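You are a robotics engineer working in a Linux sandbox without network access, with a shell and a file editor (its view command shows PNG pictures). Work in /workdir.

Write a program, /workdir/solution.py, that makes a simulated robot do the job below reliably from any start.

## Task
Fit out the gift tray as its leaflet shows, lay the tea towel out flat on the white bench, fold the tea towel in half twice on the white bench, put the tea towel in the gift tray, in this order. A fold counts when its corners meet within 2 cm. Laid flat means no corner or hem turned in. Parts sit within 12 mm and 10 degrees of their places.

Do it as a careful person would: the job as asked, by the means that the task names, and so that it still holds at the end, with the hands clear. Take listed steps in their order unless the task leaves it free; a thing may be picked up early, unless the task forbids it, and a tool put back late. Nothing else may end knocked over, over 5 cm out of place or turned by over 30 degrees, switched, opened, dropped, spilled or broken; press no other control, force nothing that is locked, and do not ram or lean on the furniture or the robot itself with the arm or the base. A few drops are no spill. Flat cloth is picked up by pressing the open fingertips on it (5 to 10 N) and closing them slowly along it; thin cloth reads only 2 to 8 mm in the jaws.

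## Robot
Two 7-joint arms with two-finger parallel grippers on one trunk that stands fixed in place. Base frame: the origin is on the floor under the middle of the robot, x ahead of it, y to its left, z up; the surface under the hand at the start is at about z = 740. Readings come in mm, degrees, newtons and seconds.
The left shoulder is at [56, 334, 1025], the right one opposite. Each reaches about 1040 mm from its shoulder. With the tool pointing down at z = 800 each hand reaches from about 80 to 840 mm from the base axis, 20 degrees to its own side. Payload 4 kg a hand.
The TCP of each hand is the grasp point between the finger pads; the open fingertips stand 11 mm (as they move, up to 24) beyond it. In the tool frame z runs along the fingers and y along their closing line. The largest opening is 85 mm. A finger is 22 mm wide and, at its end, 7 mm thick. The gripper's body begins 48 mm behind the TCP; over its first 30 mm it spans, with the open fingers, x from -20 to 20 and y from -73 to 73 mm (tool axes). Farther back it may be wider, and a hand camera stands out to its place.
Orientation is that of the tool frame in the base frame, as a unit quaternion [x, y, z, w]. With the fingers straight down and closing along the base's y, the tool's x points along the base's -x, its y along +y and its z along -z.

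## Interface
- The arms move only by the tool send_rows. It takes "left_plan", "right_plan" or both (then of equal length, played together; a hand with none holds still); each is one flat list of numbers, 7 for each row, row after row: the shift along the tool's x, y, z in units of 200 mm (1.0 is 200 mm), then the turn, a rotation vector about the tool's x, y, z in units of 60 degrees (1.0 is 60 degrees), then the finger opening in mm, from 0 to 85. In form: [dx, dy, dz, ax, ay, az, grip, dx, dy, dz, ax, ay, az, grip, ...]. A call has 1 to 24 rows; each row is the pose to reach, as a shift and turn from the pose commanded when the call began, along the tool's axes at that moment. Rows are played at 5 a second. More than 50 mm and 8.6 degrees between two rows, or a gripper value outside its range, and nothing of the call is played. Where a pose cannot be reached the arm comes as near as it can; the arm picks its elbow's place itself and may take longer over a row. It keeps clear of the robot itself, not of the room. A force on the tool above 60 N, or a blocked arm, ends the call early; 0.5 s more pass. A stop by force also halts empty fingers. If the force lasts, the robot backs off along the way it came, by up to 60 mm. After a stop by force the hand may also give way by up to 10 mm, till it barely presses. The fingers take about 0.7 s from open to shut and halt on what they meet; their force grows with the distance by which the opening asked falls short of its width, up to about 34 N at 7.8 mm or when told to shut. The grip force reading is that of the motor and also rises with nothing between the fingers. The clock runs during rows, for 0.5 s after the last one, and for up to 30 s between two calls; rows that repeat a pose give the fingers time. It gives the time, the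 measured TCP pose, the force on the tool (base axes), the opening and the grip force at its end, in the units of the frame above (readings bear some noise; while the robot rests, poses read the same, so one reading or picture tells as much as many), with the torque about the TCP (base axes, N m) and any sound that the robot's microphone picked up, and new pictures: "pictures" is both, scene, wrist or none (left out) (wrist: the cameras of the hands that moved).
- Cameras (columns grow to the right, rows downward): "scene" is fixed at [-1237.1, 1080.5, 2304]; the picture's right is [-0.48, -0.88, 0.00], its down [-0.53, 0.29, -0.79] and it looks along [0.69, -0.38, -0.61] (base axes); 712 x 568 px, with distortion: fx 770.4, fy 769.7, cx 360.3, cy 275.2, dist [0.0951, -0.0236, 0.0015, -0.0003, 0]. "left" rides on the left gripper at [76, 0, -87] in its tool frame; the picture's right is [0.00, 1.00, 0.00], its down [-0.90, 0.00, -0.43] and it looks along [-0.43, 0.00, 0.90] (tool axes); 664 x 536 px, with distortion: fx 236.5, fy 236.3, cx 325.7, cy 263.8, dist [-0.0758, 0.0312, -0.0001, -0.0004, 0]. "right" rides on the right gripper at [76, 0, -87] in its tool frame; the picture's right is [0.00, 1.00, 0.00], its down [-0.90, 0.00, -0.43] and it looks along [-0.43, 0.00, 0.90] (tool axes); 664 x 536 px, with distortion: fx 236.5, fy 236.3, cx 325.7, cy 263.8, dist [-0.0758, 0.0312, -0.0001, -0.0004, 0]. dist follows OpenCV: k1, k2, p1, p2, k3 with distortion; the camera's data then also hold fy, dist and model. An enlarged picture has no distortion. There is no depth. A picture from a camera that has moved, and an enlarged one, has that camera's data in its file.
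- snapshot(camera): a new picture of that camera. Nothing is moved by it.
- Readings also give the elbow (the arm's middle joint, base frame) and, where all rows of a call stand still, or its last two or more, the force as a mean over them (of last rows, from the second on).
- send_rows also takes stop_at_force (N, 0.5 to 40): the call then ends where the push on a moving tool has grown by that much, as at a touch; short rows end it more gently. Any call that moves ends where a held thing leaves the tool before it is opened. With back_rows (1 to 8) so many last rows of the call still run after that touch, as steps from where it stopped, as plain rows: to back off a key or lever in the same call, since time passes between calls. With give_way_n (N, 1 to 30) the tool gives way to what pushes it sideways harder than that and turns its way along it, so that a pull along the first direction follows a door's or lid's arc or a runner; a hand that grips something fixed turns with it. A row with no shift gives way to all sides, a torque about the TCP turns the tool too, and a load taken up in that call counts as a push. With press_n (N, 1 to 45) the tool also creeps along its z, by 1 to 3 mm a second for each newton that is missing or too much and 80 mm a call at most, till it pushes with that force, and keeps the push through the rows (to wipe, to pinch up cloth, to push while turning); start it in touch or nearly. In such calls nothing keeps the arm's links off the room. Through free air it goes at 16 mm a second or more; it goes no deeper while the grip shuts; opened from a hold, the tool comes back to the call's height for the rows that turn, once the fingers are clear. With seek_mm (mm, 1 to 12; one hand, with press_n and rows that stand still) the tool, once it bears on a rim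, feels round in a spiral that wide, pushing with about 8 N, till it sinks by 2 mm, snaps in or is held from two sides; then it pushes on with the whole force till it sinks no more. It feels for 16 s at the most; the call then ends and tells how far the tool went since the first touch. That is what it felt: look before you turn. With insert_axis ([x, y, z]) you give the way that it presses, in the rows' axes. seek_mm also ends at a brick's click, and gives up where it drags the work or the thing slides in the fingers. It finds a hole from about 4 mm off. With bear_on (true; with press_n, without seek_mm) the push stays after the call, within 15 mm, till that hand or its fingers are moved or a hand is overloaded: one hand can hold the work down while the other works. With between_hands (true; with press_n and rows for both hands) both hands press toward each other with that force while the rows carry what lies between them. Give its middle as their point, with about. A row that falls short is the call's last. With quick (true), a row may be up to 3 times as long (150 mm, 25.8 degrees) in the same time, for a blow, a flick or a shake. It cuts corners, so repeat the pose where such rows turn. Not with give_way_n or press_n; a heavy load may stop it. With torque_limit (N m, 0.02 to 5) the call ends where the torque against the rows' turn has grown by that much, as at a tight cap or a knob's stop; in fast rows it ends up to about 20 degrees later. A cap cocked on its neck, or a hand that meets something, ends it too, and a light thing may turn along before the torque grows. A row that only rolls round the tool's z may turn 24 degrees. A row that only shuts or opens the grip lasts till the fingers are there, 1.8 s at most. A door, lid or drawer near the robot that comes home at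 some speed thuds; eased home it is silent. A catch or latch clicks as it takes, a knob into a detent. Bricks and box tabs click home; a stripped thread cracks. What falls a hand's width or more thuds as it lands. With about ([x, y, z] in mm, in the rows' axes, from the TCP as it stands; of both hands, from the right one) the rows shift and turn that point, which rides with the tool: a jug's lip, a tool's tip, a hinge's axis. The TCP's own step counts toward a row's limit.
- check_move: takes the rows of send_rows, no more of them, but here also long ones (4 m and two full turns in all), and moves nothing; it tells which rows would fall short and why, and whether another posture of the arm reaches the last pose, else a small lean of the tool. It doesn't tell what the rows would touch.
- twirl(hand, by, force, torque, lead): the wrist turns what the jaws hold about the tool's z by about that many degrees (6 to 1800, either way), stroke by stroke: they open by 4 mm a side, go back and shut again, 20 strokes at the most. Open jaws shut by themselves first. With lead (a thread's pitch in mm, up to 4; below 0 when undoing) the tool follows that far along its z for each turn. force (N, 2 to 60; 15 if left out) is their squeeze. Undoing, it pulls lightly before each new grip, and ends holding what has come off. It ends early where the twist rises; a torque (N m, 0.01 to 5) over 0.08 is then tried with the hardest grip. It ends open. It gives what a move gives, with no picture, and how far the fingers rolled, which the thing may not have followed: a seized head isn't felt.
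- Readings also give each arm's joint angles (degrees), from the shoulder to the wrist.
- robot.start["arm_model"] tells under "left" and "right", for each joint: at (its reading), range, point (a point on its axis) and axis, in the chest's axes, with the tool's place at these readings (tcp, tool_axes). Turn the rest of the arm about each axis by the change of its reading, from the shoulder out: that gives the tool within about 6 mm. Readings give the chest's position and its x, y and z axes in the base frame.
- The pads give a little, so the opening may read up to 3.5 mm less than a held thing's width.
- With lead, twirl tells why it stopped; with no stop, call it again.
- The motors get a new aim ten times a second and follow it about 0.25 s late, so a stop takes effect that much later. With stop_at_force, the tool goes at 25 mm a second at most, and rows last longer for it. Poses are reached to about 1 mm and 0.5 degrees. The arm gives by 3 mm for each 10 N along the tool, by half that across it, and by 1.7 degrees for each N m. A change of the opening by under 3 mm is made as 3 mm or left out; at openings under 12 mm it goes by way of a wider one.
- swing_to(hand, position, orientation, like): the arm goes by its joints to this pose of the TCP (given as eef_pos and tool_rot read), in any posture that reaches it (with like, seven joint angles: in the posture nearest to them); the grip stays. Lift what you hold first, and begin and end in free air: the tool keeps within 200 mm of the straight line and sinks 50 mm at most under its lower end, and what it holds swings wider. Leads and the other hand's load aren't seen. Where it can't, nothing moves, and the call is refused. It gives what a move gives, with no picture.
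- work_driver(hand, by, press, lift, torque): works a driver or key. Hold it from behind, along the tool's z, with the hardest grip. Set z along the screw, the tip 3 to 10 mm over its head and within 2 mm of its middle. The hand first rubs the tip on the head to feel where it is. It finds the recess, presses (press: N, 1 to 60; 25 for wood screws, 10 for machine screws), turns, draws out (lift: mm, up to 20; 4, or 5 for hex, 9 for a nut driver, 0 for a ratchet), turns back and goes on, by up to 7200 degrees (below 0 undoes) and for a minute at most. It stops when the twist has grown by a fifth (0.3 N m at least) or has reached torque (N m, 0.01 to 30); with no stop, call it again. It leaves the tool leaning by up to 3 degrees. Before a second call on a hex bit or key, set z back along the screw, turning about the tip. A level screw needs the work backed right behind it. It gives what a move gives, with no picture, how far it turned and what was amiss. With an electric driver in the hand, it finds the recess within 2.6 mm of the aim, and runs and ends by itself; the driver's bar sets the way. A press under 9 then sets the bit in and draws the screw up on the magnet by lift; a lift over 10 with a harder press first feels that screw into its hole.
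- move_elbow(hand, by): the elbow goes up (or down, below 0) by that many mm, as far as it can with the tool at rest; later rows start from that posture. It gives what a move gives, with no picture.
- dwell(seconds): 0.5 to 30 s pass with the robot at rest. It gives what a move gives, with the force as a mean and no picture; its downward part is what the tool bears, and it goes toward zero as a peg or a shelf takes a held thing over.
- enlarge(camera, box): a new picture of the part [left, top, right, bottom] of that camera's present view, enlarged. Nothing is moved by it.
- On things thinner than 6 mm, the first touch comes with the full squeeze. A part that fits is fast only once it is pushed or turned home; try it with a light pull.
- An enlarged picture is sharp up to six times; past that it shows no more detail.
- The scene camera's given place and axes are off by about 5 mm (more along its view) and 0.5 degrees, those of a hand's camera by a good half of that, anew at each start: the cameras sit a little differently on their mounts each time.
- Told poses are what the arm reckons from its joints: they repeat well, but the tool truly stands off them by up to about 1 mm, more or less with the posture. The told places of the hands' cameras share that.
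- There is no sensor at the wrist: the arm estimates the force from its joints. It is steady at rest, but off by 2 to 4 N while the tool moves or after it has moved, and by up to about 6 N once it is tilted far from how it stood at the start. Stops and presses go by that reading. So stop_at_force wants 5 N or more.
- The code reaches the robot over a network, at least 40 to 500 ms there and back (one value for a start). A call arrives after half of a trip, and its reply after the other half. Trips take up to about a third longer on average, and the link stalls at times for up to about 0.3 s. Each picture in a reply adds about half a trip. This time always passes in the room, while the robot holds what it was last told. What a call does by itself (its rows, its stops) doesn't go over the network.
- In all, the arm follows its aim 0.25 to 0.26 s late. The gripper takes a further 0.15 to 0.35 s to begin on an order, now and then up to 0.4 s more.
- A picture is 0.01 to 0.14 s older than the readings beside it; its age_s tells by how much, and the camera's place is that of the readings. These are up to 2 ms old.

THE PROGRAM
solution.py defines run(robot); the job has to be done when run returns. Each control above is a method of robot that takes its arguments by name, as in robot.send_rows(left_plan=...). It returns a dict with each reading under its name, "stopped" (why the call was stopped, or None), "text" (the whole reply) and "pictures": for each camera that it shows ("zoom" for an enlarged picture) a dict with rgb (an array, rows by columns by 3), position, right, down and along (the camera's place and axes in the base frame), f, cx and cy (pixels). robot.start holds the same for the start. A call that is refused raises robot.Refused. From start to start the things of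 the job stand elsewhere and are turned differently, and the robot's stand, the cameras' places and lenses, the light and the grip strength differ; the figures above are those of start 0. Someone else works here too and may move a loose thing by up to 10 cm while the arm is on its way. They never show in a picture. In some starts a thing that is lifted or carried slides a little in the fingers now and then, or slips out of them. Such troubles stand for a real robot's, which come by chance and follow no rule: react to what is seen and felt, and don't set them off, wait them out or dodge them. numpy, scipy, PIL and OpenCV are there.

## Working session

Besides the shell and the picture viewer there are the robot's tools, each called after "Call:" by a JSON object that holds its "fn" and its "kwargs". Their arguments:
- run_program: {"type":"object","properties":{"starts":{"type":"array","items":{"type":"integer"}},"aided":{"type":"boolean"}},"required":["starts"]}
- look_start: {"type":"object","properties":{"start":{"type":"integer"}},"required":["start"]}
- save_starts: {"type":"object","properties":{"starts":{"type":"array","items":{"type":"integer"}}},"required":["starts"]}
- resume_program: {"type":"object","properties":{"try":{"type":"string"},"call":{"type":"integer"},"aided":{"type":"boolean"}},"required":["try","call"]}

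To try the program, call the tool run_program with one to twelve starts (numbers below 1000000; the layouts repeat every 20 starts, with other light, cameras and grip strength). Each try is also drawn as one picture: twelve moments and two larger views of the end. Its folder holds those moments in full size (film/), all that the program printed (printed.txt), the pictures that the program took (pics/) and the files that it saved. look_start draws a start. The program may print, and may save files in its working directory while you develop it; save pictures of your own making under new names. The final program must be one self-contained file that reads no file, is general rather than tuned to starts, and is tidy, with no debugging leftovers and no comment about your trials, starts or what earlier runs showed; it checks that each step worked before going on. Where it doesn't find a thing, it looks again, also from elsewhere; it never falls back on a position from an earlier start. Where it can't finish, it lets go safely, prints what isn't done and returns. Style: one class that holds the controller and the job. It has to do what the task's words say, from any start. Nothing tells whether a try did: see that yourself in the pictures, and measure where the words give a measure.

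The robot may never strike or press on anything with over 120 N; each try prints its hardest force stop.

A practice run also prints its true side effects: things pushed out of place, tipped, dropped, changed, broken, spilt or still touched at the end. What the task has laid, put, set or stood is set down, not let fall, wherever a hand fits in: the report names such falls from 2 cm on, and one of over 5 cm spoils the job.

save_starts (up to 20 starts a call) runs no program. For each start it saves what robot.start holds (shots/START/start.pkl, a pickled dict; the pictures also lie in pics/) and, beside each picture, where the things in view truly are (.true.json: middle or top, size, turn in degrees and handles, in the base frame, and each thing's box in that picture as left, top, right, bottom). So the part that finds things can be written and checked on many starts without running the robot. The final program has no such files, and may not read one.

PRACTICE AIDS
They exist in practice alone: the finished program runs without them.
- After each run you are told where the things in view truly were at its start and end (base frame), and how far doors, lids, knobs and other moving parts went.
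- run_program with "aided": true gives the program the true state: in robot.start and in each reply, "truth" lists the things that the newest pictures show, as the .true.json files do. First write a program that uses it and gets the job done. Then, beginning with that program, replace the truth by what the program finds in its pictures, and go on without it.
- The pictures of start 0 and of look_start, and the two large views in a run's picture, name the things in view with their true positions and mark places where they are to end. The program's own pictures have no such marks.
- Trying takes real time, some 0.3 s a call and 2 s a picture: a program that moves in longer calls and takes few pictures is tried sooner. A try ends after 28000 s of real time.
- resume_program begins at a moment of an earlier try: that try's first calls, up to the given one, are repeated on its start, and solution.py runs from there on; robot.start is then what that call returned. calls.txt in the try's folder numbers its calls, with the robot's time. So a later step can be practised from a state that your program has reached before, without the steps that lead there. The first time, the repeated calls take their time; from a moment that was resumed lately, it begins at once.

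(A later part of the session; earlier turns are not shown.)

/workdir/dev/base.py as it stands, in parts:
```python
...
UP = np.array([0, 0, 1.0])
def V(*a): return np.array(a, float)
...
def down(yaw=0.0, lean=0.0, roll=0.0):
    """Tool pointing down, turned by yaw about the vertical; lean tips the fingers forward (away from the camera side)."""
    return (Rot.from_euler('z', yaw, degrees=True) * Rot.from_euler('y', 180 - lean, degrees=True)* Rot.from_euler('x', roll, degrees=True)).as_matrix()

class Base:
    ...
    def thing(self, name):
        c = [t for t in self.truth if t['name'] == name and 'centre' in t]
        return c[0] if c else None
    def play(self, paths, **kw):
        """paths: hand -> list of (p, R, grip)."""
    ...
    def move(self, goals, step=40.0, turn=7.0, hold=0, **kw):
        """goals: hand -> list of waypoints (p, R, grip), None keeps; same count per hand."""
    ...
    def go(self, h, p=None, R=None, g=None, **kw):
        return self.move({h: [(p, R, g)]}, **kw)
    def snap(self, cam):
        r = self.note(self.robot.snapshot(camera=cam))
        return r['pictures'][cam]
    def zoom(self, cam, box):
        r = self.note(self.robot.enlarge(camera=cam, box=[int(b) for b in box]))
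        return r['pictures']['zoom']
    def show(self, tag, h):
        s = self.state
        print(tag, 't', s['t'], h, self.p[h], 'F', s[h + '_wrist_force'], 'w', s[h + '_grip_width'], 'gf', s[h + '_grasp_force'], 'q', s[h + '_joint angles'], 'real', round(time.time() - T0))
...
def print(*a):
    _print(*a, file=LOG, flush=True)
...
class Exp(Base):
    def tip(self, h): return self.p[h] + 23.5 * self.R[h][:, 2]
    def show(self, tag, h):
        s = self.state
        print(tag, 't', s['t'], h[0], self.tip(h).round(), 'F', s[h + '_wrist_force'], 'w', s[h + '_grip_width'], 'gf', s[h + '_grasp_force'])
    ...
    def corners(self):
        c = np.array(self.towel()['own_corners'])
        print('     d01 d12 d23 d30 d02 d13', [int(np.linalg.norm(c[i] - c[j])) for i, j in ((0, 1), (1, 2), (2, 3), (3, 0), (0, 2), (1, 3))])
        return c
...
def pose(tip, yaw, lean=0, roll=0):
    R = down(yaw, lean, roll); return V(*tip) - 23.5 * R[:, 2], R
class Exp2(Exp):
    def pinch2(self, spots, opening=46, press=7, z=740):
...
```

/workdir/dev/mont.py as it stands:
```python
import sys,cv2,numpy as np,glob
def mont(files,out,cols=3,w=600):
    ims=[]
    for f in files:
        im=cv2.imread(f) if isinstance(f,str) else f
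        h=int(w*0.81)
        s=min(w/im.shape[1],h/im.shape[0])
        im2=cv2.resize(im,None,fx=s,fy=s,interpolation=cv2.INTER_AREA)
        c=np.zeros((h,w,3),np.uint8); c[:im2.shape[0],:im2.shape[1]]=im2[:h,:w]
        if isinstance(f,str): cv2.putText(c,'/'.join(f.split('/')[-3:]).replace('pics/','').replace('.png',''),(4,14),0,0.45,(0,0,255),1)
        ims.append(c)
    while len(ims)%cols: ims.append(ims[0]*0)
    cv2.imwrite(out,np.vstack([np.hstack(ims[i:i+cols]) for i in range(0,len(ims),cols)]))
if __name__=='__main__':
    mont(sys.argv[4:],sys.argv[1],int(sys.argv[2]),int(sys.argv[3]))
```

```bash
cd /workdir; cat > dev/e14.py <<'EOF'
class Job(Exp2):
    def tell(self, *names):
        self.snap('left')
        for n in names:
            t = self.thing(n)
            print('   ', n, t and (t['centre'], t['yaw'], t['tilt']))
    def run(self):
        h = 'left'; tx, ty = 380, 20
        self.go('right', *pose((400, -300, 1000), -90))
        self.move({h: [pose((390, 653, 830), 180) + (16,)]}, hold=1)
        self.go(h, *pose((390, 653, 770), 180), step=20, hold=1)
        self.play({h: [(self.p[h], self.R[h], 0)] * 2}); self.show('grip', h)
        dx, dy, da = 1.5, 1.2, 0.4
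        self.move({h: [pose((390, 653, 800), 180), pose((390, 653, 880), 180), pose((tx + dx, ty + 70 + dy, 880), 180 + da), pose((tx + dx, ty + 70 + dy, 800), 180 + da)]}, hold=1)
        self.show('over', h); self.tell('purple card divider')
        p0, R0 = self.p[h].copy(), self.R[h].copy()
        self.play({h: [(p0, R0, 0)] * 6}, press_n=6); self.show('pressed', h); self.tell('purple card divider', 'gift tray')
        k = 0
        for amp in (1, 1.7, 2.4, 3, 3, 3):
            if self.tip(h)[2] < 775: break
            z = self.p[h][2]; rows = []
            for i in range(10):
                k += 1
                rows.append((V(p0[0] + amp * np.sin(k * 2 * np.pi / 10), p0[1] + amp * np.sin(k * 2 * np.pi / 6), z), down(180 + da + 0.3 * amp * np.sin(k * 2 * np.pi / 14)), 0))
            self.play({h: rows}, press_n=6); self.show('wiggled', h); self.tell('purple card divider', 'gift tray')
        self.play({h: [(self.p[h], self.R[h], 0)] * 4}, press_n=10); self.show('home', h)
        self.move({h: [(None, None, 16), (self.p[h] + UP * 90,)]}); self.tell('purple card divider', 'gift tray')
        for name, off in (('pink notelet box', 132 - 2 - 55), ('blue seal box', 132 - 4 - 110 - 37.5), ('yellow peg box', -132 + 5 + 32.5)):
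            self.go(h, *pose((400, 650, 950), 180)); self.snap(h)
            t = self.thing(name); c = t['centre']; yaw = (t['yaw'] + 90 - 90) % 180 + 90
            self.move({h: [pose((c[0], c[1], 830), yaw) + (62,), pose((c[0], c[1], 775), yaw)]}, hold=1)
            self.play({h: [(self.p[h], self.R[h], 45)] * 3}); self.show('grip', h)
            self.move({h: [pose((c[0], c[1], 860), yaw), pose((tx + off, ty + 104, 860), 180), pose((tx + off, ty + 104, 825), 180)]}, hold=1)
            self.tell(name)
            self.go(h, *pose((tx + off, ty + 104, 787), 180), step=10, stop_at_force=8); self.show('down', h)
            self.move({h: [(None, None, 56), (None, None, 56), (self.p[h] + UP * 90,)]}); self.tell(name)
def run(robot):
    Job(robot).run()
EOF
cat dev/base.py dev/e14.py > solution.py
```

```text
(no output)
```

Call:
{"fn": "resume_program", "kwargs": {"try": "017_start3", "call": 45, "aided": true}}

```text
start 3: the program ran to its end; ended at 213 s after 40 calls; force stops 0; side effects: none; picture: runs/022_start3/film.png
truly, at the start (base frame, mm): purple card divider middle [390.0, 653.0, 767.0], turned -90.0 degrees; pink notelet box middle [252.0, 717.0, 767.0], turned -72.0 degrees; blue seal box middle [549.0, 777.0, 766.0], turned 9.0 degrees; yellow peg box middle [455.0, 711.0, 767.0], turned -50.0 degrees; tea towel middle [476.0, 426.0, 760.0], its own corners [[461.0, 511.0, 741.0], [356.0, 417.0, 741.0], [591.0, 390.0, 754.0], [513.0, 546.0, 756.0]], 27% lying open; white bench top [580.0, 330.0, 740.0], turned -90.0 degrees; gift tray top [380.0, -12.0, 744.0], turned -90.0 degrees; gift tray middle [380.0, 20.0, 755.0], turned -90.0 degrees; gift set leaflet middle [683.0, 383.0, 873.0], turned -98.0 degrees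; gift parts board middle [390.0, 698.0, 748.0], turned -90.0 degrees
truly, at the end (base frame, mm): purple card divider middle [380.0, 91.0, 765.0], turned -89.0 degrees; pink notelet box middle [455.0, 125.0, 765.0], turned -90.0 degrees; blue seal box middle [362.0, 125.0, 765.0], turned 90.0 degrees; yellow peg box middle [286.0, 125.0, 765.0], turned -88.0 degrees; tea towel middle [361.0, 270.0, 742.0], its own corners [[517.0, 379.0, 746.0], [519.0, 370.0, 744.0], [205.0, 367.0, 743.0], [203.0, 376.0, 745.0]], 50% lying open; white bench top [580.0, 330.0, 740.0], turned -90.0 degrees; gift tray top [381.0, -11.0, 744.0], turned -89.0 degrees; gift tray middle [381.0, 20.0, 755.0], turned -89.0 degrees
```

```bash
cd /workdir; d=$(ls -d runs/* | tail -1); python3 dev/mont.py v/m.png 3 500 $(ls $d/pics/*.png | tail -9); cut -c1-200 $d/log.txt
```

```text
grip t 140.2 l [390. 653. 770.] F [0.0, 1.4, -1.4] w 3.2 gf 32.7
over t 145.0 l [380.  91. 800.] F [-1.4, 0.5, -0.9] w 3.2 gf 32.9
    purple card divider ([379.0, 91.0, 797.0], -90.0, 0)
pressed t 147.1 l [380.  91. 783.] F [-1.5, 0.7, -1.1] w 3.2 gf 32.5
    purple card divider ([380.0, 92.0, 780.0], -90.0, 0)
    gift tray ([380.0, 21.0, 755.0], -90.0, 0)
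wiggled t 149.9 l [380.  91. 768.] F [-3.1, 3.0, 8.3] w 3.2 gf 32.6
    purple card divider ([380.0, 90.0, 765.0], -89.0, 0)
    gift tray ([380.0, 20.0, 755.0], -89.0, 0)
home t 151.6 l [380.  90. 768.] F [-3.0, 3.0, 12.0] w 3.2 gf 32.8
    purple card divider ([380.0, 91.0, 765.0], -89.0, 0)
    gift tray ([381.0, 20.0, 755.0], -89.0, 0)
grip t 163.5 l [251. 718. 776.] F [-0.3, 0.7, -1.5] w 49.6 gf 17.7
    pink notelet box ([455.0, 125.0, 818.0], -90.0, 0)
down t 170.7 l [455. 125. 787.] F [0.6, 0.7, -2.1] w 49.6 gf 17.8
    pink notelet box ([455.0, 125.0, 765.0], -90.0, 0)
grip t 184.7 l [548. 776. 774.] F [-1.3, 0.5, -2.0] w 49.6 gf 14.3
    blue seal box ([357.0, 124.0, 818.0], 89.0, 7)
down t 192.4 l [360. 125. 787.] F [1.1, 2.4, -2.2] w 49.6 gf 14.5
    blue seal box ([362.0, 125.0, 765.0], 90.0, 0)
grip t 204.1 l [454. 711. 775.] F [1.4, 1.3, -0.1] w 49.6 gf 14.4
    yellow peg box ([284.0, 123.0, 815.0], -90.0, 0)
down t 211.2 l [285. 125. 786.] F [-0.8, -0.1, -0.9] w 49.6 gf 14.4
    yellow peg box ([286.0, 125.0, 765.0], -88.0, 0)
```

View /workdir/v/m.png

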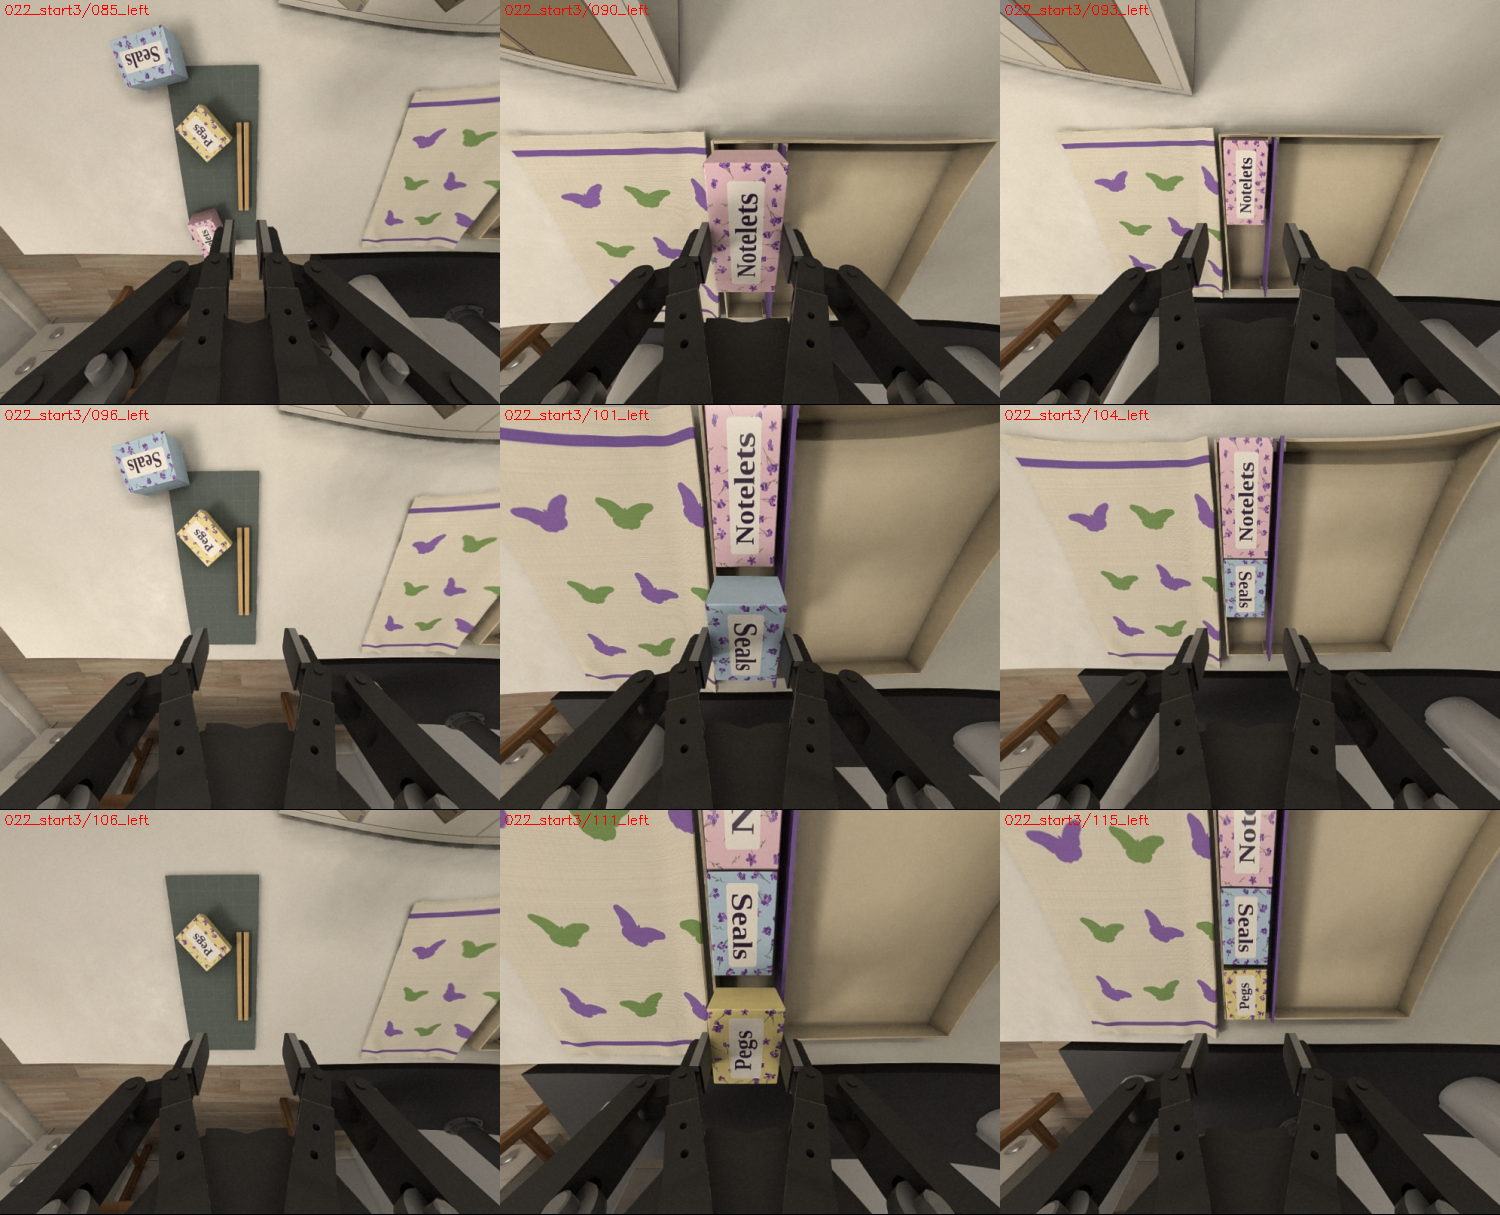

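```bash
cd /workdir; tail -1 runs/022_start3/calls.txt; cat > dev/e15.py <<'EOF'
class Job(Exp2):
    def run(self):
        self.go('left', *pose((400, 300, 950), 180), 46); self.move({'left': [pose((380, 380, 900), 270)], 'right': [pose((380, 150, 900), -90)]})
        yl, yr, m = 355, 190, 361
        self.pinch2({'right': ((m, yr), -90, 0), 'left': ((m, yl), 270, 0)})
        d = (yl - yr) / 2 + 1.5; cy = (yl + yr) / 2
        def pair(x, y, z, a, r=0):
            u = V(-np.sin(np.radians(a)), np.cos(np.radians(a)), 0) * d
            return {'left': pose(V(x, y, 740 + z) + u, 270 + a, 0, r), 'right': pose(V(x, y, 740 + z) - u, -90 + a, 0, r)}
        def run(pts, **k): self.move({h: [pair(*p)[h] for p in pts] for h in self.p}, step=25, **k)
        tx, ty = 380, 20
        run([(m, cy, 215, 0)], hold=1); self.snap('scene'); self.corners()
        run([(m + (tx - m) * s, cy + (ty + 20 - cy) * s, 215, -90 * s) for s in np.linspace(0, 1, 7)[1:]] + [(tx, ty + 20, 165, -90)], hold=1)
        self.snap('scene'); self.corners()
        run([(tx, ty + 140, 150, -90), (tx, ty + 240, 70, -90), (tx, ty + 305, 13, -90)])
        self.snap('scene'); self.corners()
        self.move({h: [(None, None, 20), (self.p[h] + V(0, 3, 20),), (self.p[h] + V(0, 3, 110),)] for h in self.p})
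        self.go('left', *pose((400, 330, 1000), 180)) if 0 else None
        self.snap('left'); self.zoom('scene', [270, 170, 440, 320]); self.corners()
def run(robot):
    Job(robot).run()
EOF
cat dev/base.py dev/e15.py > solution.py
```

```text
85 213.3 s snapshot
```

Call:
{"fn": "resume_program", "kwargs": {"try": "022_start3", "call": 85, "aided": true}}

```text
start 3: the program ran to its end; ended at 245 s after 13 calls; force stops 0; side effects: none; picture: runs/023_start3/film.png
truly, at the start (base frame, mm): purple card divider middle [390.0, 653.0, 767.0], turned -90.0 degrees; pink notelet box middle [252.0, 717.0, 767.0], turned -72.0 degrees; blue seal box middle [549.0, 777.0, 766.0], turned 9.0 degrees; yellow peg box middle [455.0, 711.0, 767.0], turned -50.0 degrees; tea towel middle [476.0, 426.0, 760.0], its own corners [[461.0, 511.0, 741.0], [356.0, 417.0, 741.0], [591.0, 390.0, 754.0], [513.0, 546.0, 756.0]], 27% lying open; white bench top [580.0, 330.0, 740.0], turned -90.0 degrees; gift tray top [380.0, -12.0, 744.0], turned -90.0 degrees; gift tray middle [380.0, 20.0, 755.0], turned -90.0 degrees; gift set leaflet middle [683.0, 383.0, 873.0], turned -98.0 degrees; gift parts board middle [390.0, 698.0, 748.0], turned -90.0 degrees
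truly, at the end (base frame, mm): purple card divider middle [380.0, 91.0, 765.0], turned -89.0 degrees; pink notelet box middle [455.0, 125.0, 765.0], turned -90.0 degrees; blue seal box middle [362.0, 125.0, 765.0], turned 90.0 degrees; yellow peg box middle [286.0, 125.0, 765.0], turned -88.0 degrees; tea towel middle [383.0, 262.0, 744.0], its own corners [[493.0, 194.0, 752.0], [484.0, 192.0, 750.0], [492.0, 197.0, 741.0], [496.0, 202.0, 741.0]], 26% lying open; white bench top [580.0, 330.0, 740.0], turned -90.0 degrees; gift tray top [381.0, -11.0, 744.0], turned -89.0 degrees; gift set leaflet middle [683.0, 383.0, 873.0], turned -98.0 degrees; gift tray middle [381.0, 20.0, 755.0], turned -89.0 degrees; gift parts board middle [390.0, 698.0, 748.0], turned -90.0 degrees
```

```bash
cd /workdir; d=$(ls -d runs/* | tail -1); python3 dev/mont.py v/m.png 3 500 $(ls $d/pics/*.png | tail -5); cut -c1-200 $d/log.txt
```

```text
pinched t 229.2 r [361. 192. 743.] F [-0.2, -0.3, 6.3] w 2.4 gf 9.4
     [53.2, 56.7, -13.3, 70.5, 13.5, 53.8, 21.3] [274.9, -53.1, 1257.0]
pinched t 229.2 l [361. 355. 743.] F [-2.3, 2.1, 7.2] w 2.8 gf 37.7
     [-4.5, 32.2, 0.4, 133.7, 0.0, 13.9, -85.3] [282.9, 353.0, 1381.2]
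   towel [[392, 383, 820], [381, 371, 812], [355, 378, 811], [353, 378, 812]] 0.07 top 967.0
     d01 d12 d23 d30 d02 d13 [18, 26, 2, 40, 38, 28]
   towel [[485, 10, 769], [471, 27, 761], [482, 50, 761], [482, 53, 761]] 0.07 top 919.0
     d01 d12 d23 d30 d02 d13 [23, 25, 3, 43, 40, 28]
   towel [[492, 195, 753], [484, 192, 750], [492, 198, 742], [496, 202, 741]] 0.23 top 772.0
     d01 d12 d23 d30 d02 d13 [9, 12, 5, 14, 11, 18]
   towel [[493, 194, 752], [484, 192, 750], [492, 197, 741], [496, 202, 741]] 0.26 top 770.0
     d01 d12 d23 d30 d02 d13 [9, 13, 6, 13, 11, 18]
```

View /workdir/v/m.png

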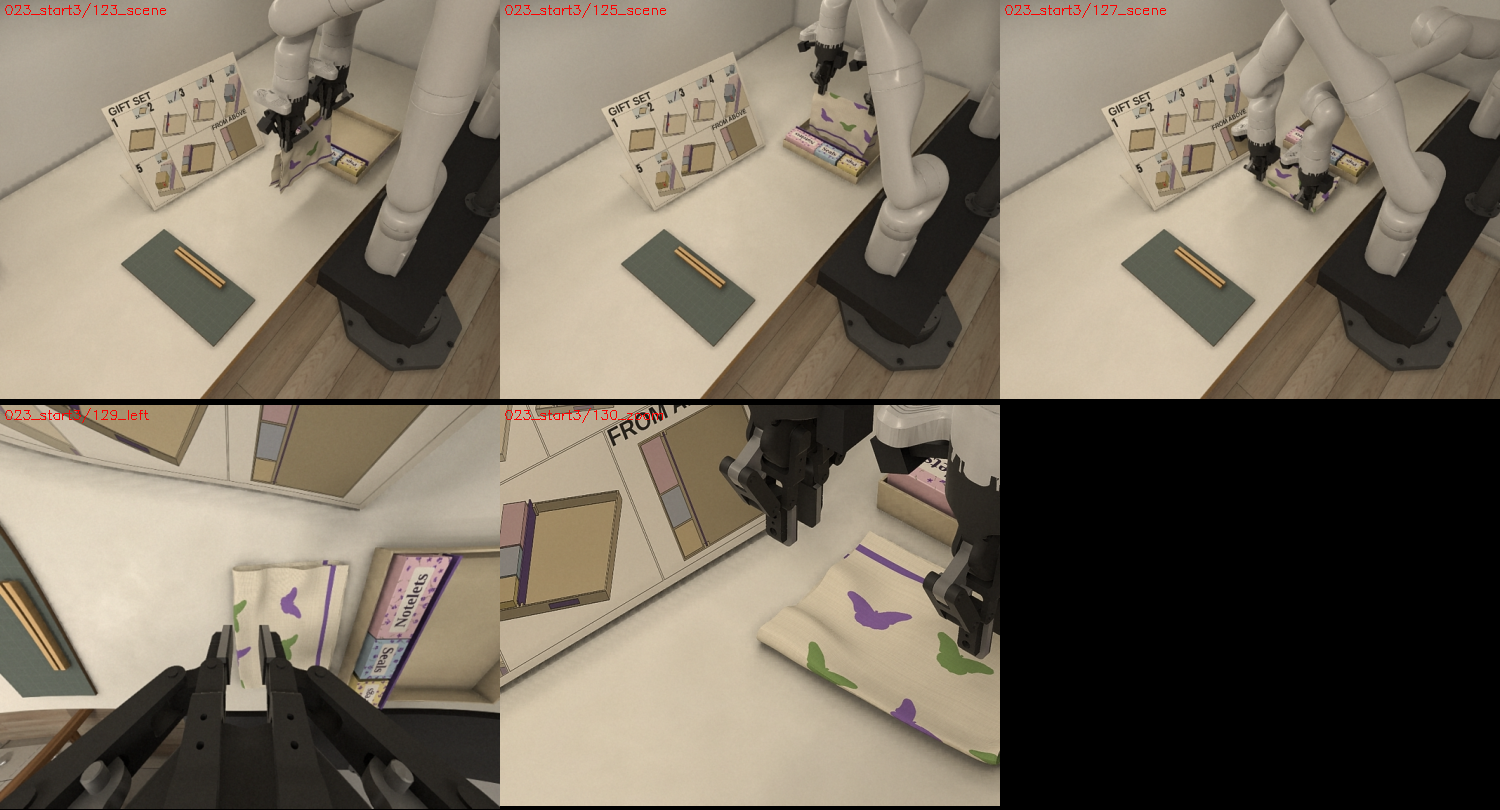

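```bash
cd /workdir; tail -1 runs/023_start3/calls.txt; cat > dev/e16.py <<'EOF'
class Job(Exp2):
    def run(self):
        tx, ty = 380, 20; d = 84
        self.pinch2({'right': ((tx - d, 320), -180, 0), 'left': ((tx + d, 320), 180, 0)})
        def pair(y, z, r=0):
            return {'left': pose(V(tx + d + 1, y, 740 + z), 180, 0, r), 'right': pose(V(tx - d - 1, y, 740 + z), -180, 0, r)}
        def run(pts, **k): self.move({h: [pair(*p)[h] for p in pts] for h in self.p}, step=25, **k)
        run([(305, 70), (250, 150), (225, 170)], hold=1); self.zoom('scene', [290, 140, 460, 290]); self.corners()
        run([(ty + 40, 160), (ty - 70, 70), (ty - 106, 19)])
        self.corners()
        self.move({h: [(None, None, 18), (self.p[h] + V(0, -2, 20),), (self.p[h] + V(0, -2, 110),)] for h in self.p})
        self.move({'left': [pose((400, 300, 1050), 180)], 'right': [pose((320, -12, 1000), -180)]})
        self.zoom('right', [200, 80, 460, 310]); self.corners()
def run(robot):
    Job(robot).run()
EOF
cat dev/base.py dev/e16.py > solution.py
```

```text
98 244.5 s enlarge
```

Call:
{"fn": "resume_program", "kwargs": {"try": "023_start3", "call": 98, "aided": true}}

```text
start 3: the program ran to its end; ended at 268 s after 8 calls; force stops 0; side effects: none; picture: runs/024_start3/film.png
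truly, at the start (base frame, mm): purple card divider middle [390.0, 653.0, 767.0], turned -90.0 degrees; pink notelet box middle [252.0, 717.0, 767.0], turned -72.0 degrees; blue seal box middle [549.0, 777.0, 766.0], turned 9.0 degrees; yellow peg box middle [455.0, 711.0, 767.0], turned -50.0 degrees; tea towel middle [476.0, 426.0, 760.0], its own corners [[461.0, 511.0, 741.0], [356.0, 417.0, 741.0], [591.0, 390.0, 754.0], [513.0, 546.0, 756.0]], 27% lying open; white bench top [580.0, 330.0, 740.0], turned -90.0 degrees; gift tray top [380.0, -12.0, 744.0], turned -90.0 degrees; gift tray middle [380.0, 20.0, 755.0], turned -90.0 degrees; gift set leaflet middle [683.0, 383.0, 873.0], turned -98.0 degrees; gift parts board middle [390.0, 698.0, 748.0], turned -90.0 degrees
truly, at the end (base frame, mm): purple card divider middle [380.0, 91.0, 765.0], turned -89.0 degrees; pink notelet box middle [455.0, 125.0, 765.0], turned -90.0 degrees; blue seal box middle [362.0, 125.0, 765.0], turned 90.0 degrees; yellow peg box middle [286.0, 125.0, 765.0], turned -88.0 degrees; tea towel middle [386.0, -34.0, 750.0], its own corners [[509.0, -1.0, 745.0], [486.0, 27.0, 745.0], [503.0, 19.0, 748.0], [489.0, 53.0, 745.0]], 27% lying open; white bench top [580.0, 330.0, 740.0], turned -90.0 degrees; gift tray top [381.0, -11.0, 744.0], turned -89.0 degrees; gift tray middle [381.0, 20.0, 755.0], turned -89.0 degrees; gift set leaflet middle [683.0, 383.0, 873.0], turned -98.0 degrees
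```

```bash
cd /workdir; d=$(ls -d runs/* | tail -1); python3 dev/mont.py v/m.png 2 500 $(ls $d/pics/*.png | tail -2); cut -c1-200 $d/log.txt
```

```text
pinched t 254.6 r [297. 322. 750.] F [0.7, 0.2, 6.9] w 6.0 gf 12.0
     [70.9, 68.8, 3.0, 38.7, -2.6, 72.5, -69.1] [192.9, 39.1, 1176.8]
pinched t 254.6 l [465. 320. 745.] F [-0.9, 0.5, 6.9] w 4.1 gf 37.2
     [-9.7, 39.3, -15.6, 114.2, 21.0, 28.7, -20.8] [319.9, 380.0, 1351.9]
  short left 5.0 [465.6 224.2 928.6] [465.  225.  933.5] 
   towel [[503, 194, 804], [484, 194, 789], [501, 208, 794], [489, 235, 766]] 0.08 top 933.0
     d01 d12 d23 d30 d02 d13 [24, 22, 40, 57, 17, 47]
   towel [[509, -2, 745], [486, 26, 745], [503, 18, 748], [489, 52, 745]] 0.24 top 787.0
     d01 d12 d23 d30 d02 d13 [36, 19, 36, 57, 21, 26]
   towel [[509, -1, 745], [486, 27, 745], [503, 19, 748], [489, 53, 745]] 0.27 top 779.0
     d01 d12 d23 d30 d02 d13 [36, 19, 36, 57, 21, 26]
```

View /workdir/v/m.png

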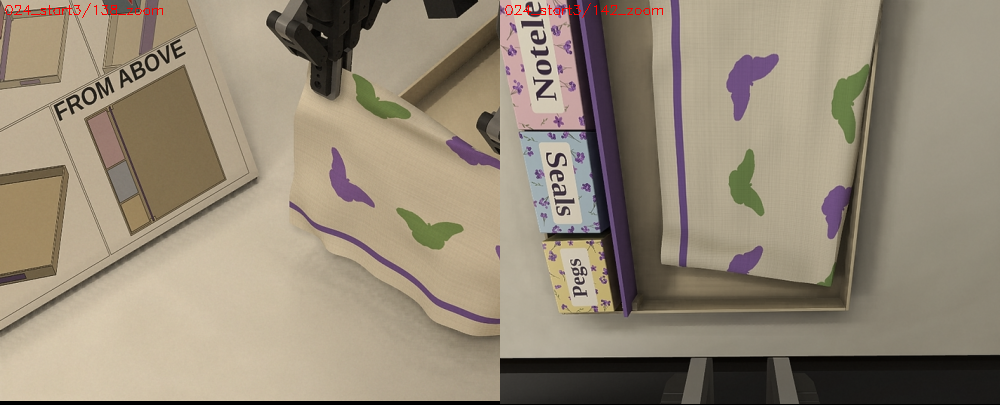

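```bash
cd /workdir; cat > dev/e16.py <<'EOF'
class Job(Exp2):
    def run(self):
        tx, ty = 380, 20; d = 81; cx, cy = 386, 255
        self.move({'left': [pose((cx + d + 40, cy, 860), 90)], 'right': [pose((cx - d - 20, cy, 860), -90)]})
        self.pinch2({'right': ((cx - d, cy), -90, 0), 'left': ((cx + d, cy), 90, 0)})
        def pair(x, y, z, e=2):
            return {'left': pose(V(x + d + e, y, 740 + z), 90), 'right': pose(V(x - d - e, y, 740 + z), -90)}
        def run(pts, **k): self.move({h: [pair(*p)[h] for p in pts] for h in self.p}, step=25, **k)
        run([(cx, cy, 110)], hold=1); self.zoom('scene', [290, 140, 460, 290]); self.corners()
        run([(tx, ty - 40, 110), (tx, ty - 40, 14, 0)])
        self.corners()
        self.play({h: [(self.p[h], self.R[h], 0)] * 3 + [(self.p[h], self.R[h], g) for g in (15, 30, 46)] for h in self.p}, press_n=4)
        self.move({h: [(self.p[h] + V(0, 0, 110),)] for h in self.p})
        self.move({'left': [pose((400, 300, 1050), 180)], 'right': [pose((320, -12, 1050), -180)]})
        self.zoom('right', [200, 50, 460, 310]); self.corners()
def run(robot):
    Job(robot).run()
EOF
cat dev/base.py dev/e16.py > solution.py
```

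```text
(no output)
```

Call:
{"fn": "resume_program", "kwargs": {"try": "023_start3", "call": 98, "aided": true}}

```text
start 3: the program ran to its end; ended at 270 s after 10 calls; force stops 0; side effects: none; picture: runs/025_start3/film.png
truly, at the start (base frame, mm): purple card divider middle [390.0, 653.0, 767.0], turned -90.0 degrees; pink notelet box middle [252.0, 717.0, 767.0], turned -72.0 degrees; blue seal box middle [549.0, 777.0, 766.0], turned 9.0 degrees; yellow peg box middle [455.0, 711.0, 767.0], turned -50.0 degrees; tea towel middle [476.0, 426.0, 760.0], its own corners [[461.0, 511.0, 741.0], [356.0, 417.0, 741.0], [591.0, 390.0, 754.0], [513.0, 546.0, 756.0]], 27% lying open; white bench top [580.0, 330.0, 740.0], turned -90.0 degrees; gift tray top [380.0, -12.0, 744.0], turned -90.0 degrees; gift tray middle [380.0, 20.0, 755.0], turned -90.0 degrees; gift set leaflet middle [683.0, 383.0, 873.0], turned -98.0 degrees; gift parts board middle [390.0, 698.0, 748.0], turned -90.0 degrees
truly, at the end (base frame, mm): purple card divider middle [378.0, 91.0, 765.0], turned -90.0 degrees; pink notelet box middle [454.0, 124.0, 765.0], turned -91.0 degrees; blue seal box middle [360.0, 125.0, 765.0], turned 89.0 degrees; yellow peg box middle [284.0, 125.0, 765.0], turned -89.0 degrees; tea towel middle [352.0, 63.0, 767.0], its own corners [[460.0, -99.0, 745.0], [311.0, 120.0, 787.0], [467.0, 157.0, 748.0], [472.0, 163.0, 747.0]], 40% lying open; white bench top [580.0, 330.0, 740.0], turned -90.0 degrees; gift tray top [378.0, -12.0, 744.0], turned -90.0 degrees; gift tray middle [378.0, 20.0, 755.0], turned -90.0 degrees; gift set leaflet middle [683.0, 383.0, 873.0], turned -98.0 degrees
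```

```bash
cd /workdir; d=$(ls -d runs/* | tail -1); python3 dev/mont.py v/m.png 2 500 $(ls $d/pics/*.png | tail -2); cut -c1-200 $d/log.txt
```

```text
pinched t 255.0 r [319. 255. 744.] F [13.4, 1.4, 5.8] w 2.4 gf 37.5
     [61.7, 60.5, -11.9, 60.7, 13.8, 59.0, 15.1] [238.0, -11.0, 1233.1]
pinched t 255.0 l [459. 255. 744.] F [-12.9, 0.3, 7.1] w 10.8 gf 37.2
     [-13.4, 45.0, -35.7, 111.9, 41.9, 38.2, 40.8] [345.1, 404.9, 1324.9]
  short left 6.8 [463.6 255.6 869.4] [469.  255.  873.5] 
  short right 7.5 [309.  253.9 869.1] [303.  255.  873.5] 
   towel [[474, 194, 840], [422, 177, 750], [494, 204, 742], [499, 207, 741]] 0.2 top 872.0
     d01 d12 d23 d30 d02 d13 [105, 77, 5, 102, 100, 83]
  short left 6.2 [455.5 -22.8 777.8] [461.  -20.  777.5] 
   towel [[474, -79, 746], [314, 120, 787], [469, 161, 747], [474, 166, 746]] 0.39 top 799.0
     d01 d12 d23 d30 d02 d13 [258, 165, 7, 245, 240, 171]
   towel [[460, -99, 745], [311, 120, 787], [467, 157, 748], [472, 163, 747]] 0.4 top 798.0
     d01 d12 d23 d30 d02 d13 [268, 165, 7, 262, 256, 171]
```

View /workdir/v/m.png

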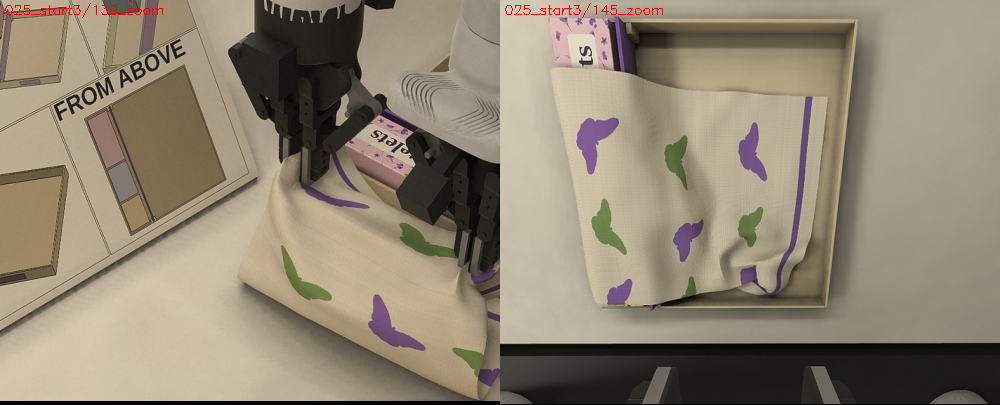

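```bash
cd /workdir; cat > dev/e17.py <<'EOF'
class Job(Exp2):
    def run(self):
        tx, ty = 380, 20; d = 84
        def pair(y, z, r=0, e=0):
            return {'left': pose(V(tx + d + e, y, 740 + z), 180, 0, r), 'right': pose(V(tx - d - e, y, 740 + z), -180, 0, r)}
        def run(pts, g=None, **k): self.move({h: [pair(*p)[h] + (g,) for p in pts] for h in self.p}, step=25, **k)
        run([(326, 60), (326, 12)], 46, hold=1)
        self.zoom('left', [246, 190, 406, 320]); self.zoom('right', [246, 190, 406, 320]); self.zoom('scene', [320, 230, 420, 310])
        self.play({h: [(self.p[h], self.R[h], g) for g in (30, 15, 0, 0)] for h in self.p}); self.show('grip', 'left'); self.show('grip', 'right')
        run([(305, 70, 0, 1), (250, 150, 0, 1), (225, 170, 0, 1)], hold=1); self.zoom('scene', [290, 140, 460, 290]); self.corners()
        run([(ty + 40, 160, 0, 1), (ty - 70, 70, 0, 1), (ty - 106, 19, 0, 1)])
        self.corners()
        self.move({h: [(None, None, 18), (self.p[h] + V(0, -2, 20),), (self.p[h] + V(0, -2, 110),)] for h in self.p})
        self.move({'left': [pose((400, 300, 1050), 180)], 'right': [pose((320, -12, 1050), -180)]})
        self.zoom('right', [200, 50, 460, 310]); self.corners()
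def run(robot):
    Job(robot).run()
EOF
cat dev/base.py dev/e17.py > solution.py
```

```text
(no output)
```

Call:
{"fn": "resume_program", "kwargs": {"try": "023_start3", "call": 98, "aided": true}}

```text
start 3: the program ran to its end; ended at 272 s after 11 calls; force stops 0; side effects: none; picture: runs/026_start3/film.png
truly, at the start (base frame, mm): purple card divider middle [390.0, 653.0, 767.0], turned -90.0 degrees; pink notelet box middle [252.0, 717.0, 767.0], turned -72.0 degrees; blue seal box middle [549.0, 777.0, 766.0], turned 9.0 degrees; yellow peg box middle [455.0, 711.0, 767.0], turned -50.0 degrees; tea towel middle [476.0, 426.0, 760.0], its own corners [[461.0, 511.0, 741.0], [356.0, 417.0, 741.0], [591.0, 390.0, 754.0], [513.0, 546.0, 756.0]], 27% lying open; white bench top [580.0, 330.0, 740.0], turned -90.0 degrees; gift tray top [380.0, -12.0, 744.0], turned -90.0 degrees; gift tray middle [380.0, 20.0, 755.0], turned -90.0 degrees; gift set leaflet middle [683.0, 383.0, 873.0], turned -98.0 degrees; gift parts board middle [390.0, 698.0, 748.0], turned -90.0 degrees
truly, at the end (base frame, mm): purple card divider middle [380.0, 91.0, 765.0], turned -89.0 degrees; pink notelet box middle [455.0, 125.0, 765.0], turned -90.0 degrees; blue seal box middle [362.0, 125.0, 765.0], turned 90.0 degrees; yellow peg box middle [286.0, 125.0, 765.0], turned -88.0 degrees; tea towel middle [387.0, -27.0, 749.0], its own corners [[512.0, 0.0, 745.0], [492.0, 33.0, 745.0], [498.0, 38.0, 750.0], [485.0, 59.0, 746.0]], 27% lying open; white bench top [580.0, 330.0, 740.0], turned -90.0 degrees; gift tray top [381.0, -11.0, 744.0], turned -89.0 degrees; gift tray middle [381.0, 20.0, 755.0], turned -89.0 degrees; gift set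 leaflet middle [683.0, 383.0, 873.0], turned -98.0 degrees
```

```bash
cd /workdir; d=$(ls -d runs/* | tail -1); python3 dev/mont.py v/m.png 3 500 $(ls $d/pics/*.png | tail -5); cut -c1-200 $d/log.txt
```

```text
grip t 259.2 l [464. 326. 752.] F [-0.4, 1.4, 0.3] w 4.3 gf 37.8
grip t 259.2 r [296. 326. 752.] F [0.0, 0.4, 0.9] w 2.0 gf 38.2
   towel [[508, 191, 804], [486, 193, 782], [496, 208, 778], [487, 241, 761]] 0.08 top 926.0
     d01 d12 d23 d30 d02 d13 [31, 18, 38, 69, 33, 52]
   towel [[512, 0, 745], [492, 33, 745], [498, 38, 750], [484, 59, 746]] 0.25 top 777.0
     d01 d12 d23 d30 d02 d13 [38, 9, 25, 65, 40, 27]
   towel [[512, 0, 745], [492, 33, 745], [498, 38, 750], [485, 59, 746]] 0.27 top 770.0
     d01 d12 d23 d30 d02 d13 [38, 9, 25, 64, 40, 26]
```

View /workdir/v/m.png

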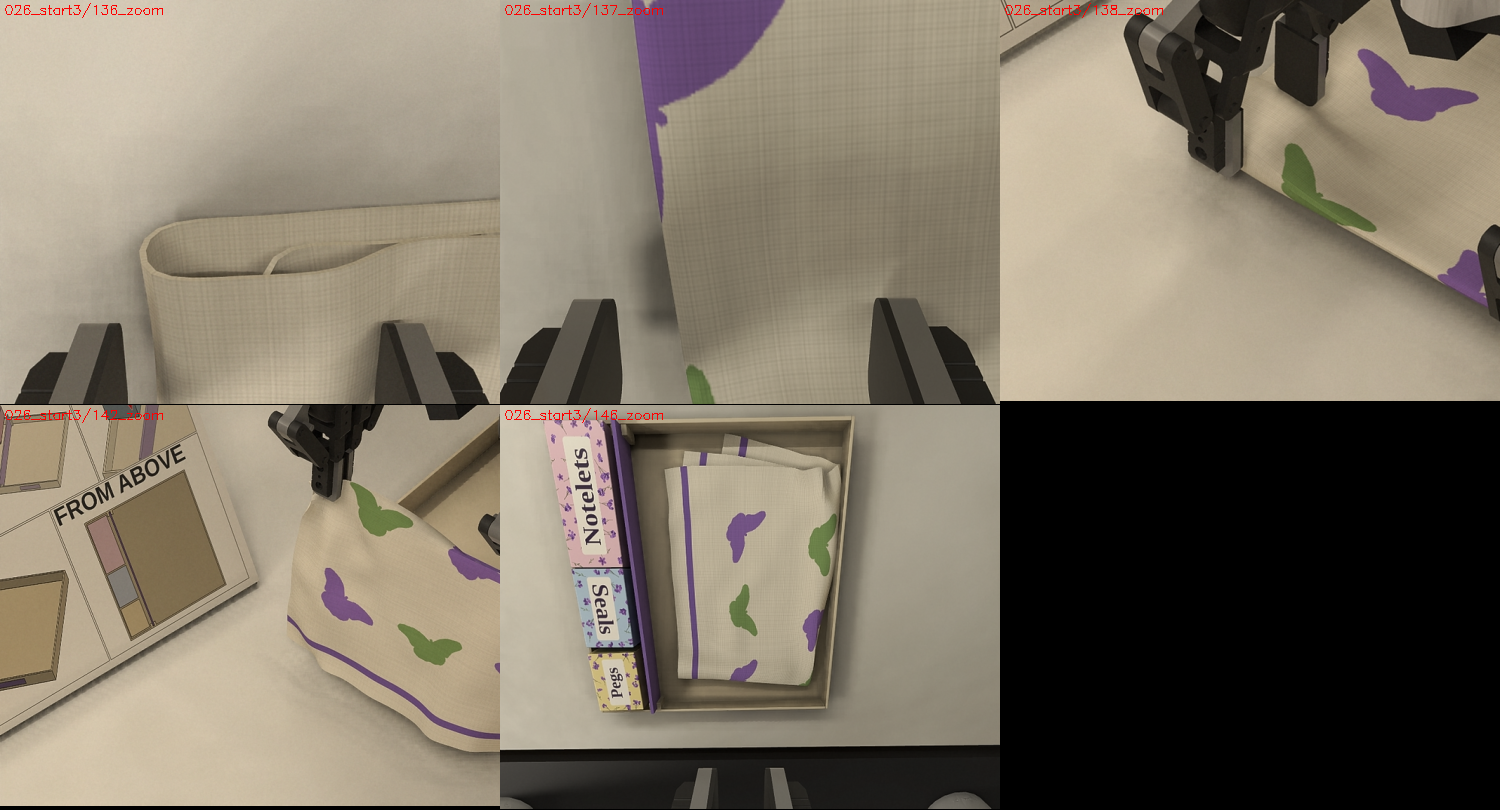

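```bash
cd /workdir; cat > dev/e17.py <<'EOF'
class Job(Exp2):
    def run(self):
        tx, ty = 381, 20; d = 81; y0 = 237
        self.pinch2({'right': ((tx - d, y0), -180, 0), 'left': ((tx + d, y0), 180, 0)})
        def pair(y, z, r=0, e=1):
            return {'left': pose(V(tx + d + e, y, 740 + z), 180, 0, r), 'right': pose(V(tx - d - e, y, 740 + z), -180, 0, r)}
        def run(pts, g=None, **k): self.move({h: [pair(*p)[h] + (g,) for p in pts] for h in self.p}, step=25, **k)
        run([(y0 + 5, 50), (y0 - 20, 95)], hold=1); self.zoom('scene', [290, 160, 440, 290]); self.corners()
        run([(ty + 20, 95), (ty - 50, 50), (ty - 68, 14)])
        self.zoom('left', [246, 190, 406, 320]); self.corners()
        self.play({h: [(self.p[h], self.R[h], 0)] * 3 + [(self.p[h] - V(0, g / 2 - 5, 0), self.R[h], g) for g in (15, 30, 46)] for h in self.p}, press_n=5)
        self.move({h: [(self.p[h] + V(0, 0, 110),)] for h in self.p})
        self.move({'left': [pose((400, 300, 1050), 180)], 'right': [pose((320, -12, 1050), -180)]})
        self.zoom('right', [200, 50, 460, 310]); self.corners()
def run(robot):
    Job(robot).run()
EOF
cat dev/base.py dev/e17.py > solution.py
```

```text
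(no output)
```

Call:
{"fn": "resume_program", "kwargs": {"try": "023_start3", "call": 98, "aided": true}}

```text
start 3: the program ran to its end; ended at 268 s after 10 calls; force stops 0; side effects: none; picture: runs/027_start3/film.png
truly, at the start (base frame, mm): purple card divider middle [390.0, 653.0, 767.0], turned -90.0 degrees; pink notelet box middle [252.0, 717.0, 767.0], turned -72.0 degrees; blue seal box middle [549.0, 777.0, 766.0], turned 9.0 degrees; yellow peg box middle [455.0, 711.0, 767.0], turned -50.0 degrees; tea towel middle [476.0, 426.0, 760.0], its own corners [[461.0, 511.0, 741.0], [356.0, 417.0, 741.0], [591.0, 390.0, 754.0], [513.0, 546.0, 756.0]], 27% lying open; white bench top [580.0, 330.0, 740.0], turned -90.0 degrees; gift tray top [380.0, -12.0, 744.0], turned -90.0 degrees; gift tray middle [380.0, 20.0, 755.0], turned -90.0 degrees; gift set leaflet middle [683.0, 383.0, 873.0], turned -98.0 degrees; gift parts board middle [390.0, 698.0, 748.0], turned -90.0 degrees
truly, at the end (base frame, mm): purple card divider middle [380.0, 91.0, 765.0], turned -89.0 degrees; pink notelet box middle [455.0, 125.0, 765.0], turned -90.0 degrees; blue seal box middle [362.0, 125.0, 765.0], turned 90.0 degrees; yellow peg box middle [286.0, 125.0, 765.0], turned -88.0 degrees; tea towel middle [365.0, 47.0, 765.0], its own corners [[490.0, -83.0, 745.0], [418.0, 57.0, 751.0], [454.0, 162.0, 741.0], [465.0, 167.0, 752.0]], 42% lying open; white bench top [580.0, 330.0, 740.0], turned -90.0 degrees; gift tray top [381.0, -11.0, 744.0], turned -89.0 degrees; gift tray middle [381.0, 20.0, 755.0], turned -89.0 degrees; gift set leaflet middle [683.0, 383.0, 873.0], turned -98.0 degrees
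```

```bash
cd /workdir; d=$(ls -d runs/* | tail -1); python3 dev/mont.py v/m.png 3 500 $(ls $d/pics/*.png | tail -3); cut -c1-200 $d/log.txt
```

```text
pinched t 255.2 r [301. 238. 745.] F [-0.4, -0.1, 6.7] w 6.0 gf 4.0
     [67.8, 57.3, 2.1, 66.5, -2.2, 56.0, -65.2] [198.8, -4.0, 1252.1]
pinched t 255.2 l [463. 238. 745.] F [-0.5, 2.7, 6.8] w 2.4 gf 36.1
     [2.1, 39.9, -15.5, 112.5, 20.5, 30.0, -32.2] [329.0, 326.2, 1348.9]
  short right 5.1 [298.1 216.1 853.6] [299.  217.  858.5] 
   towel [[490, 195, 807], [436, 180, 745], [494, 196, 741], [497, 203, 741]] 0.2 top 847.0
     d01 d12 d23 d30 d02 d13 [83, 60, 7, 66, 66, 65]
   towel [[491, -73, 745], [421, 58, 754], [454, 173, 741], [465, 171, 750]] 0.39 top 793.0
     d01 d12 d23 d30 d02 d13 [148, 120, 14, 245, 248, 121]
   towel [[490, -83, 745], [418, 57, 751], [454, 162, 741], [465, 167, 752]] 0.42 top 794.0
     d01 d12 d23 d30 d02 d13 [157, 111, 16, 251, 247, 119]
```

View /workdir/v/m.png

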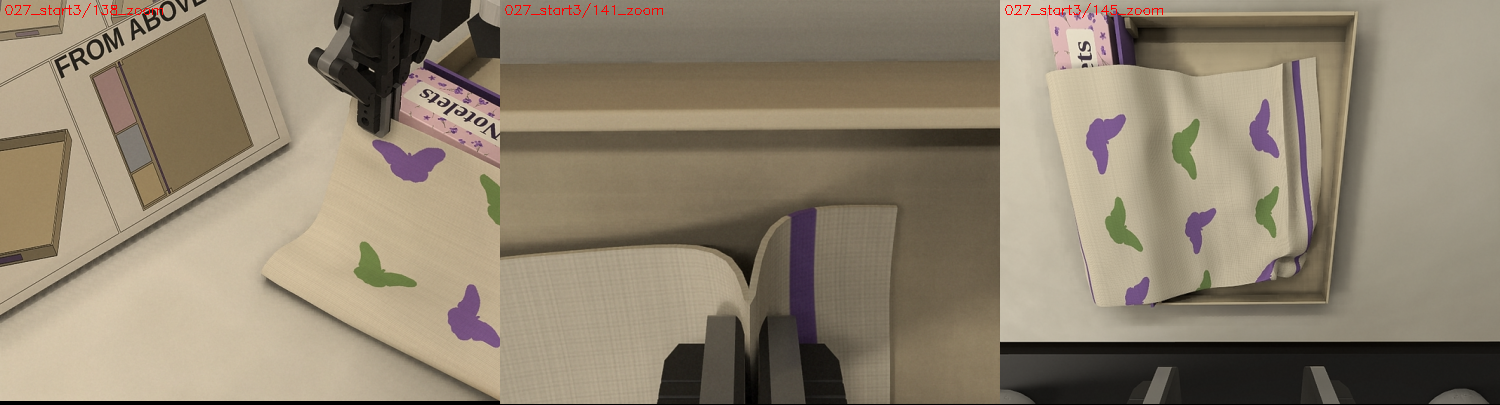

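```bash
cd /workdir; cat > dev/e17.py <<'EOF'
class Job(Exp2):
    def run(self):
        tx, ty = 381, 20; d = 81; y0 = 294; G = 60
        def pair(y, z, r=0, e=1):
            return {'left': pose(V(tx + d + e, y, 740 + z), 180, 0, r), 'right': pose(V(tx - d - e, y, 740 + z), -180, 0, r)}
        def run(pts, g=None, **k): self.move({h: [pair(*p)[h] + (g,) for p in pts] for h in self.p}, step=25, **k)
        run([(y0 + G / 2, 60, 0, 0), (y0 + G / 2, 11, 0, 0)], G, hold=1)
        self.play({h: [(self.p[h], self.R[h], G)] * 4 + [(self.p[h] - V(0, (G - g) / 2, 0), self.R[h], g) for g in (52, 44, 36, 28, 20, 12, 0, 0, 0)] for h in self.p}, press_n=6)
        self.show('grip', 'left'); self.show('grip', 'right'); self.zoom('left', [246, 190, 406, 320])
        run([(y0 - 20, 70), (y0 - 60, 190)], hold=1); self.zoom('scene', [290, 140, 460, 290]); self.corners()
        run([(ty - 170, 190, 20), (ty - 170, 130, 20)]); self.corners()
        run([(ty - 90, 115, 15), (ty - 10, 55, 5), (ty + 22, 18, 0)])
        self.zoom('left', [246, 190, 406, 320]); self.corners()
        self.play({h: [(self.p[h], self.R[h], 0)] * 3 + [(self.p[h] + V(0, g / 2 - 4, 0), self.R[h], g) for g in (16, 24, 32)] for h in self.p}, press_n=4)
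        self.move({h: [(self.p[h] + V(0, 0, 110),)] for h in self.p})
        self.move({'left': [pose((400, 300, 1050), 180)], 'right': [pose((320, -12, 1050), -180)]})
        self.zoom('right', [200, 50, 460, 310]); self.corners()
def run(robot):
    Job(robot).run()
EOF
cat dev/base.py dev/e17.py > solution.py
```

```text
(no output)
```

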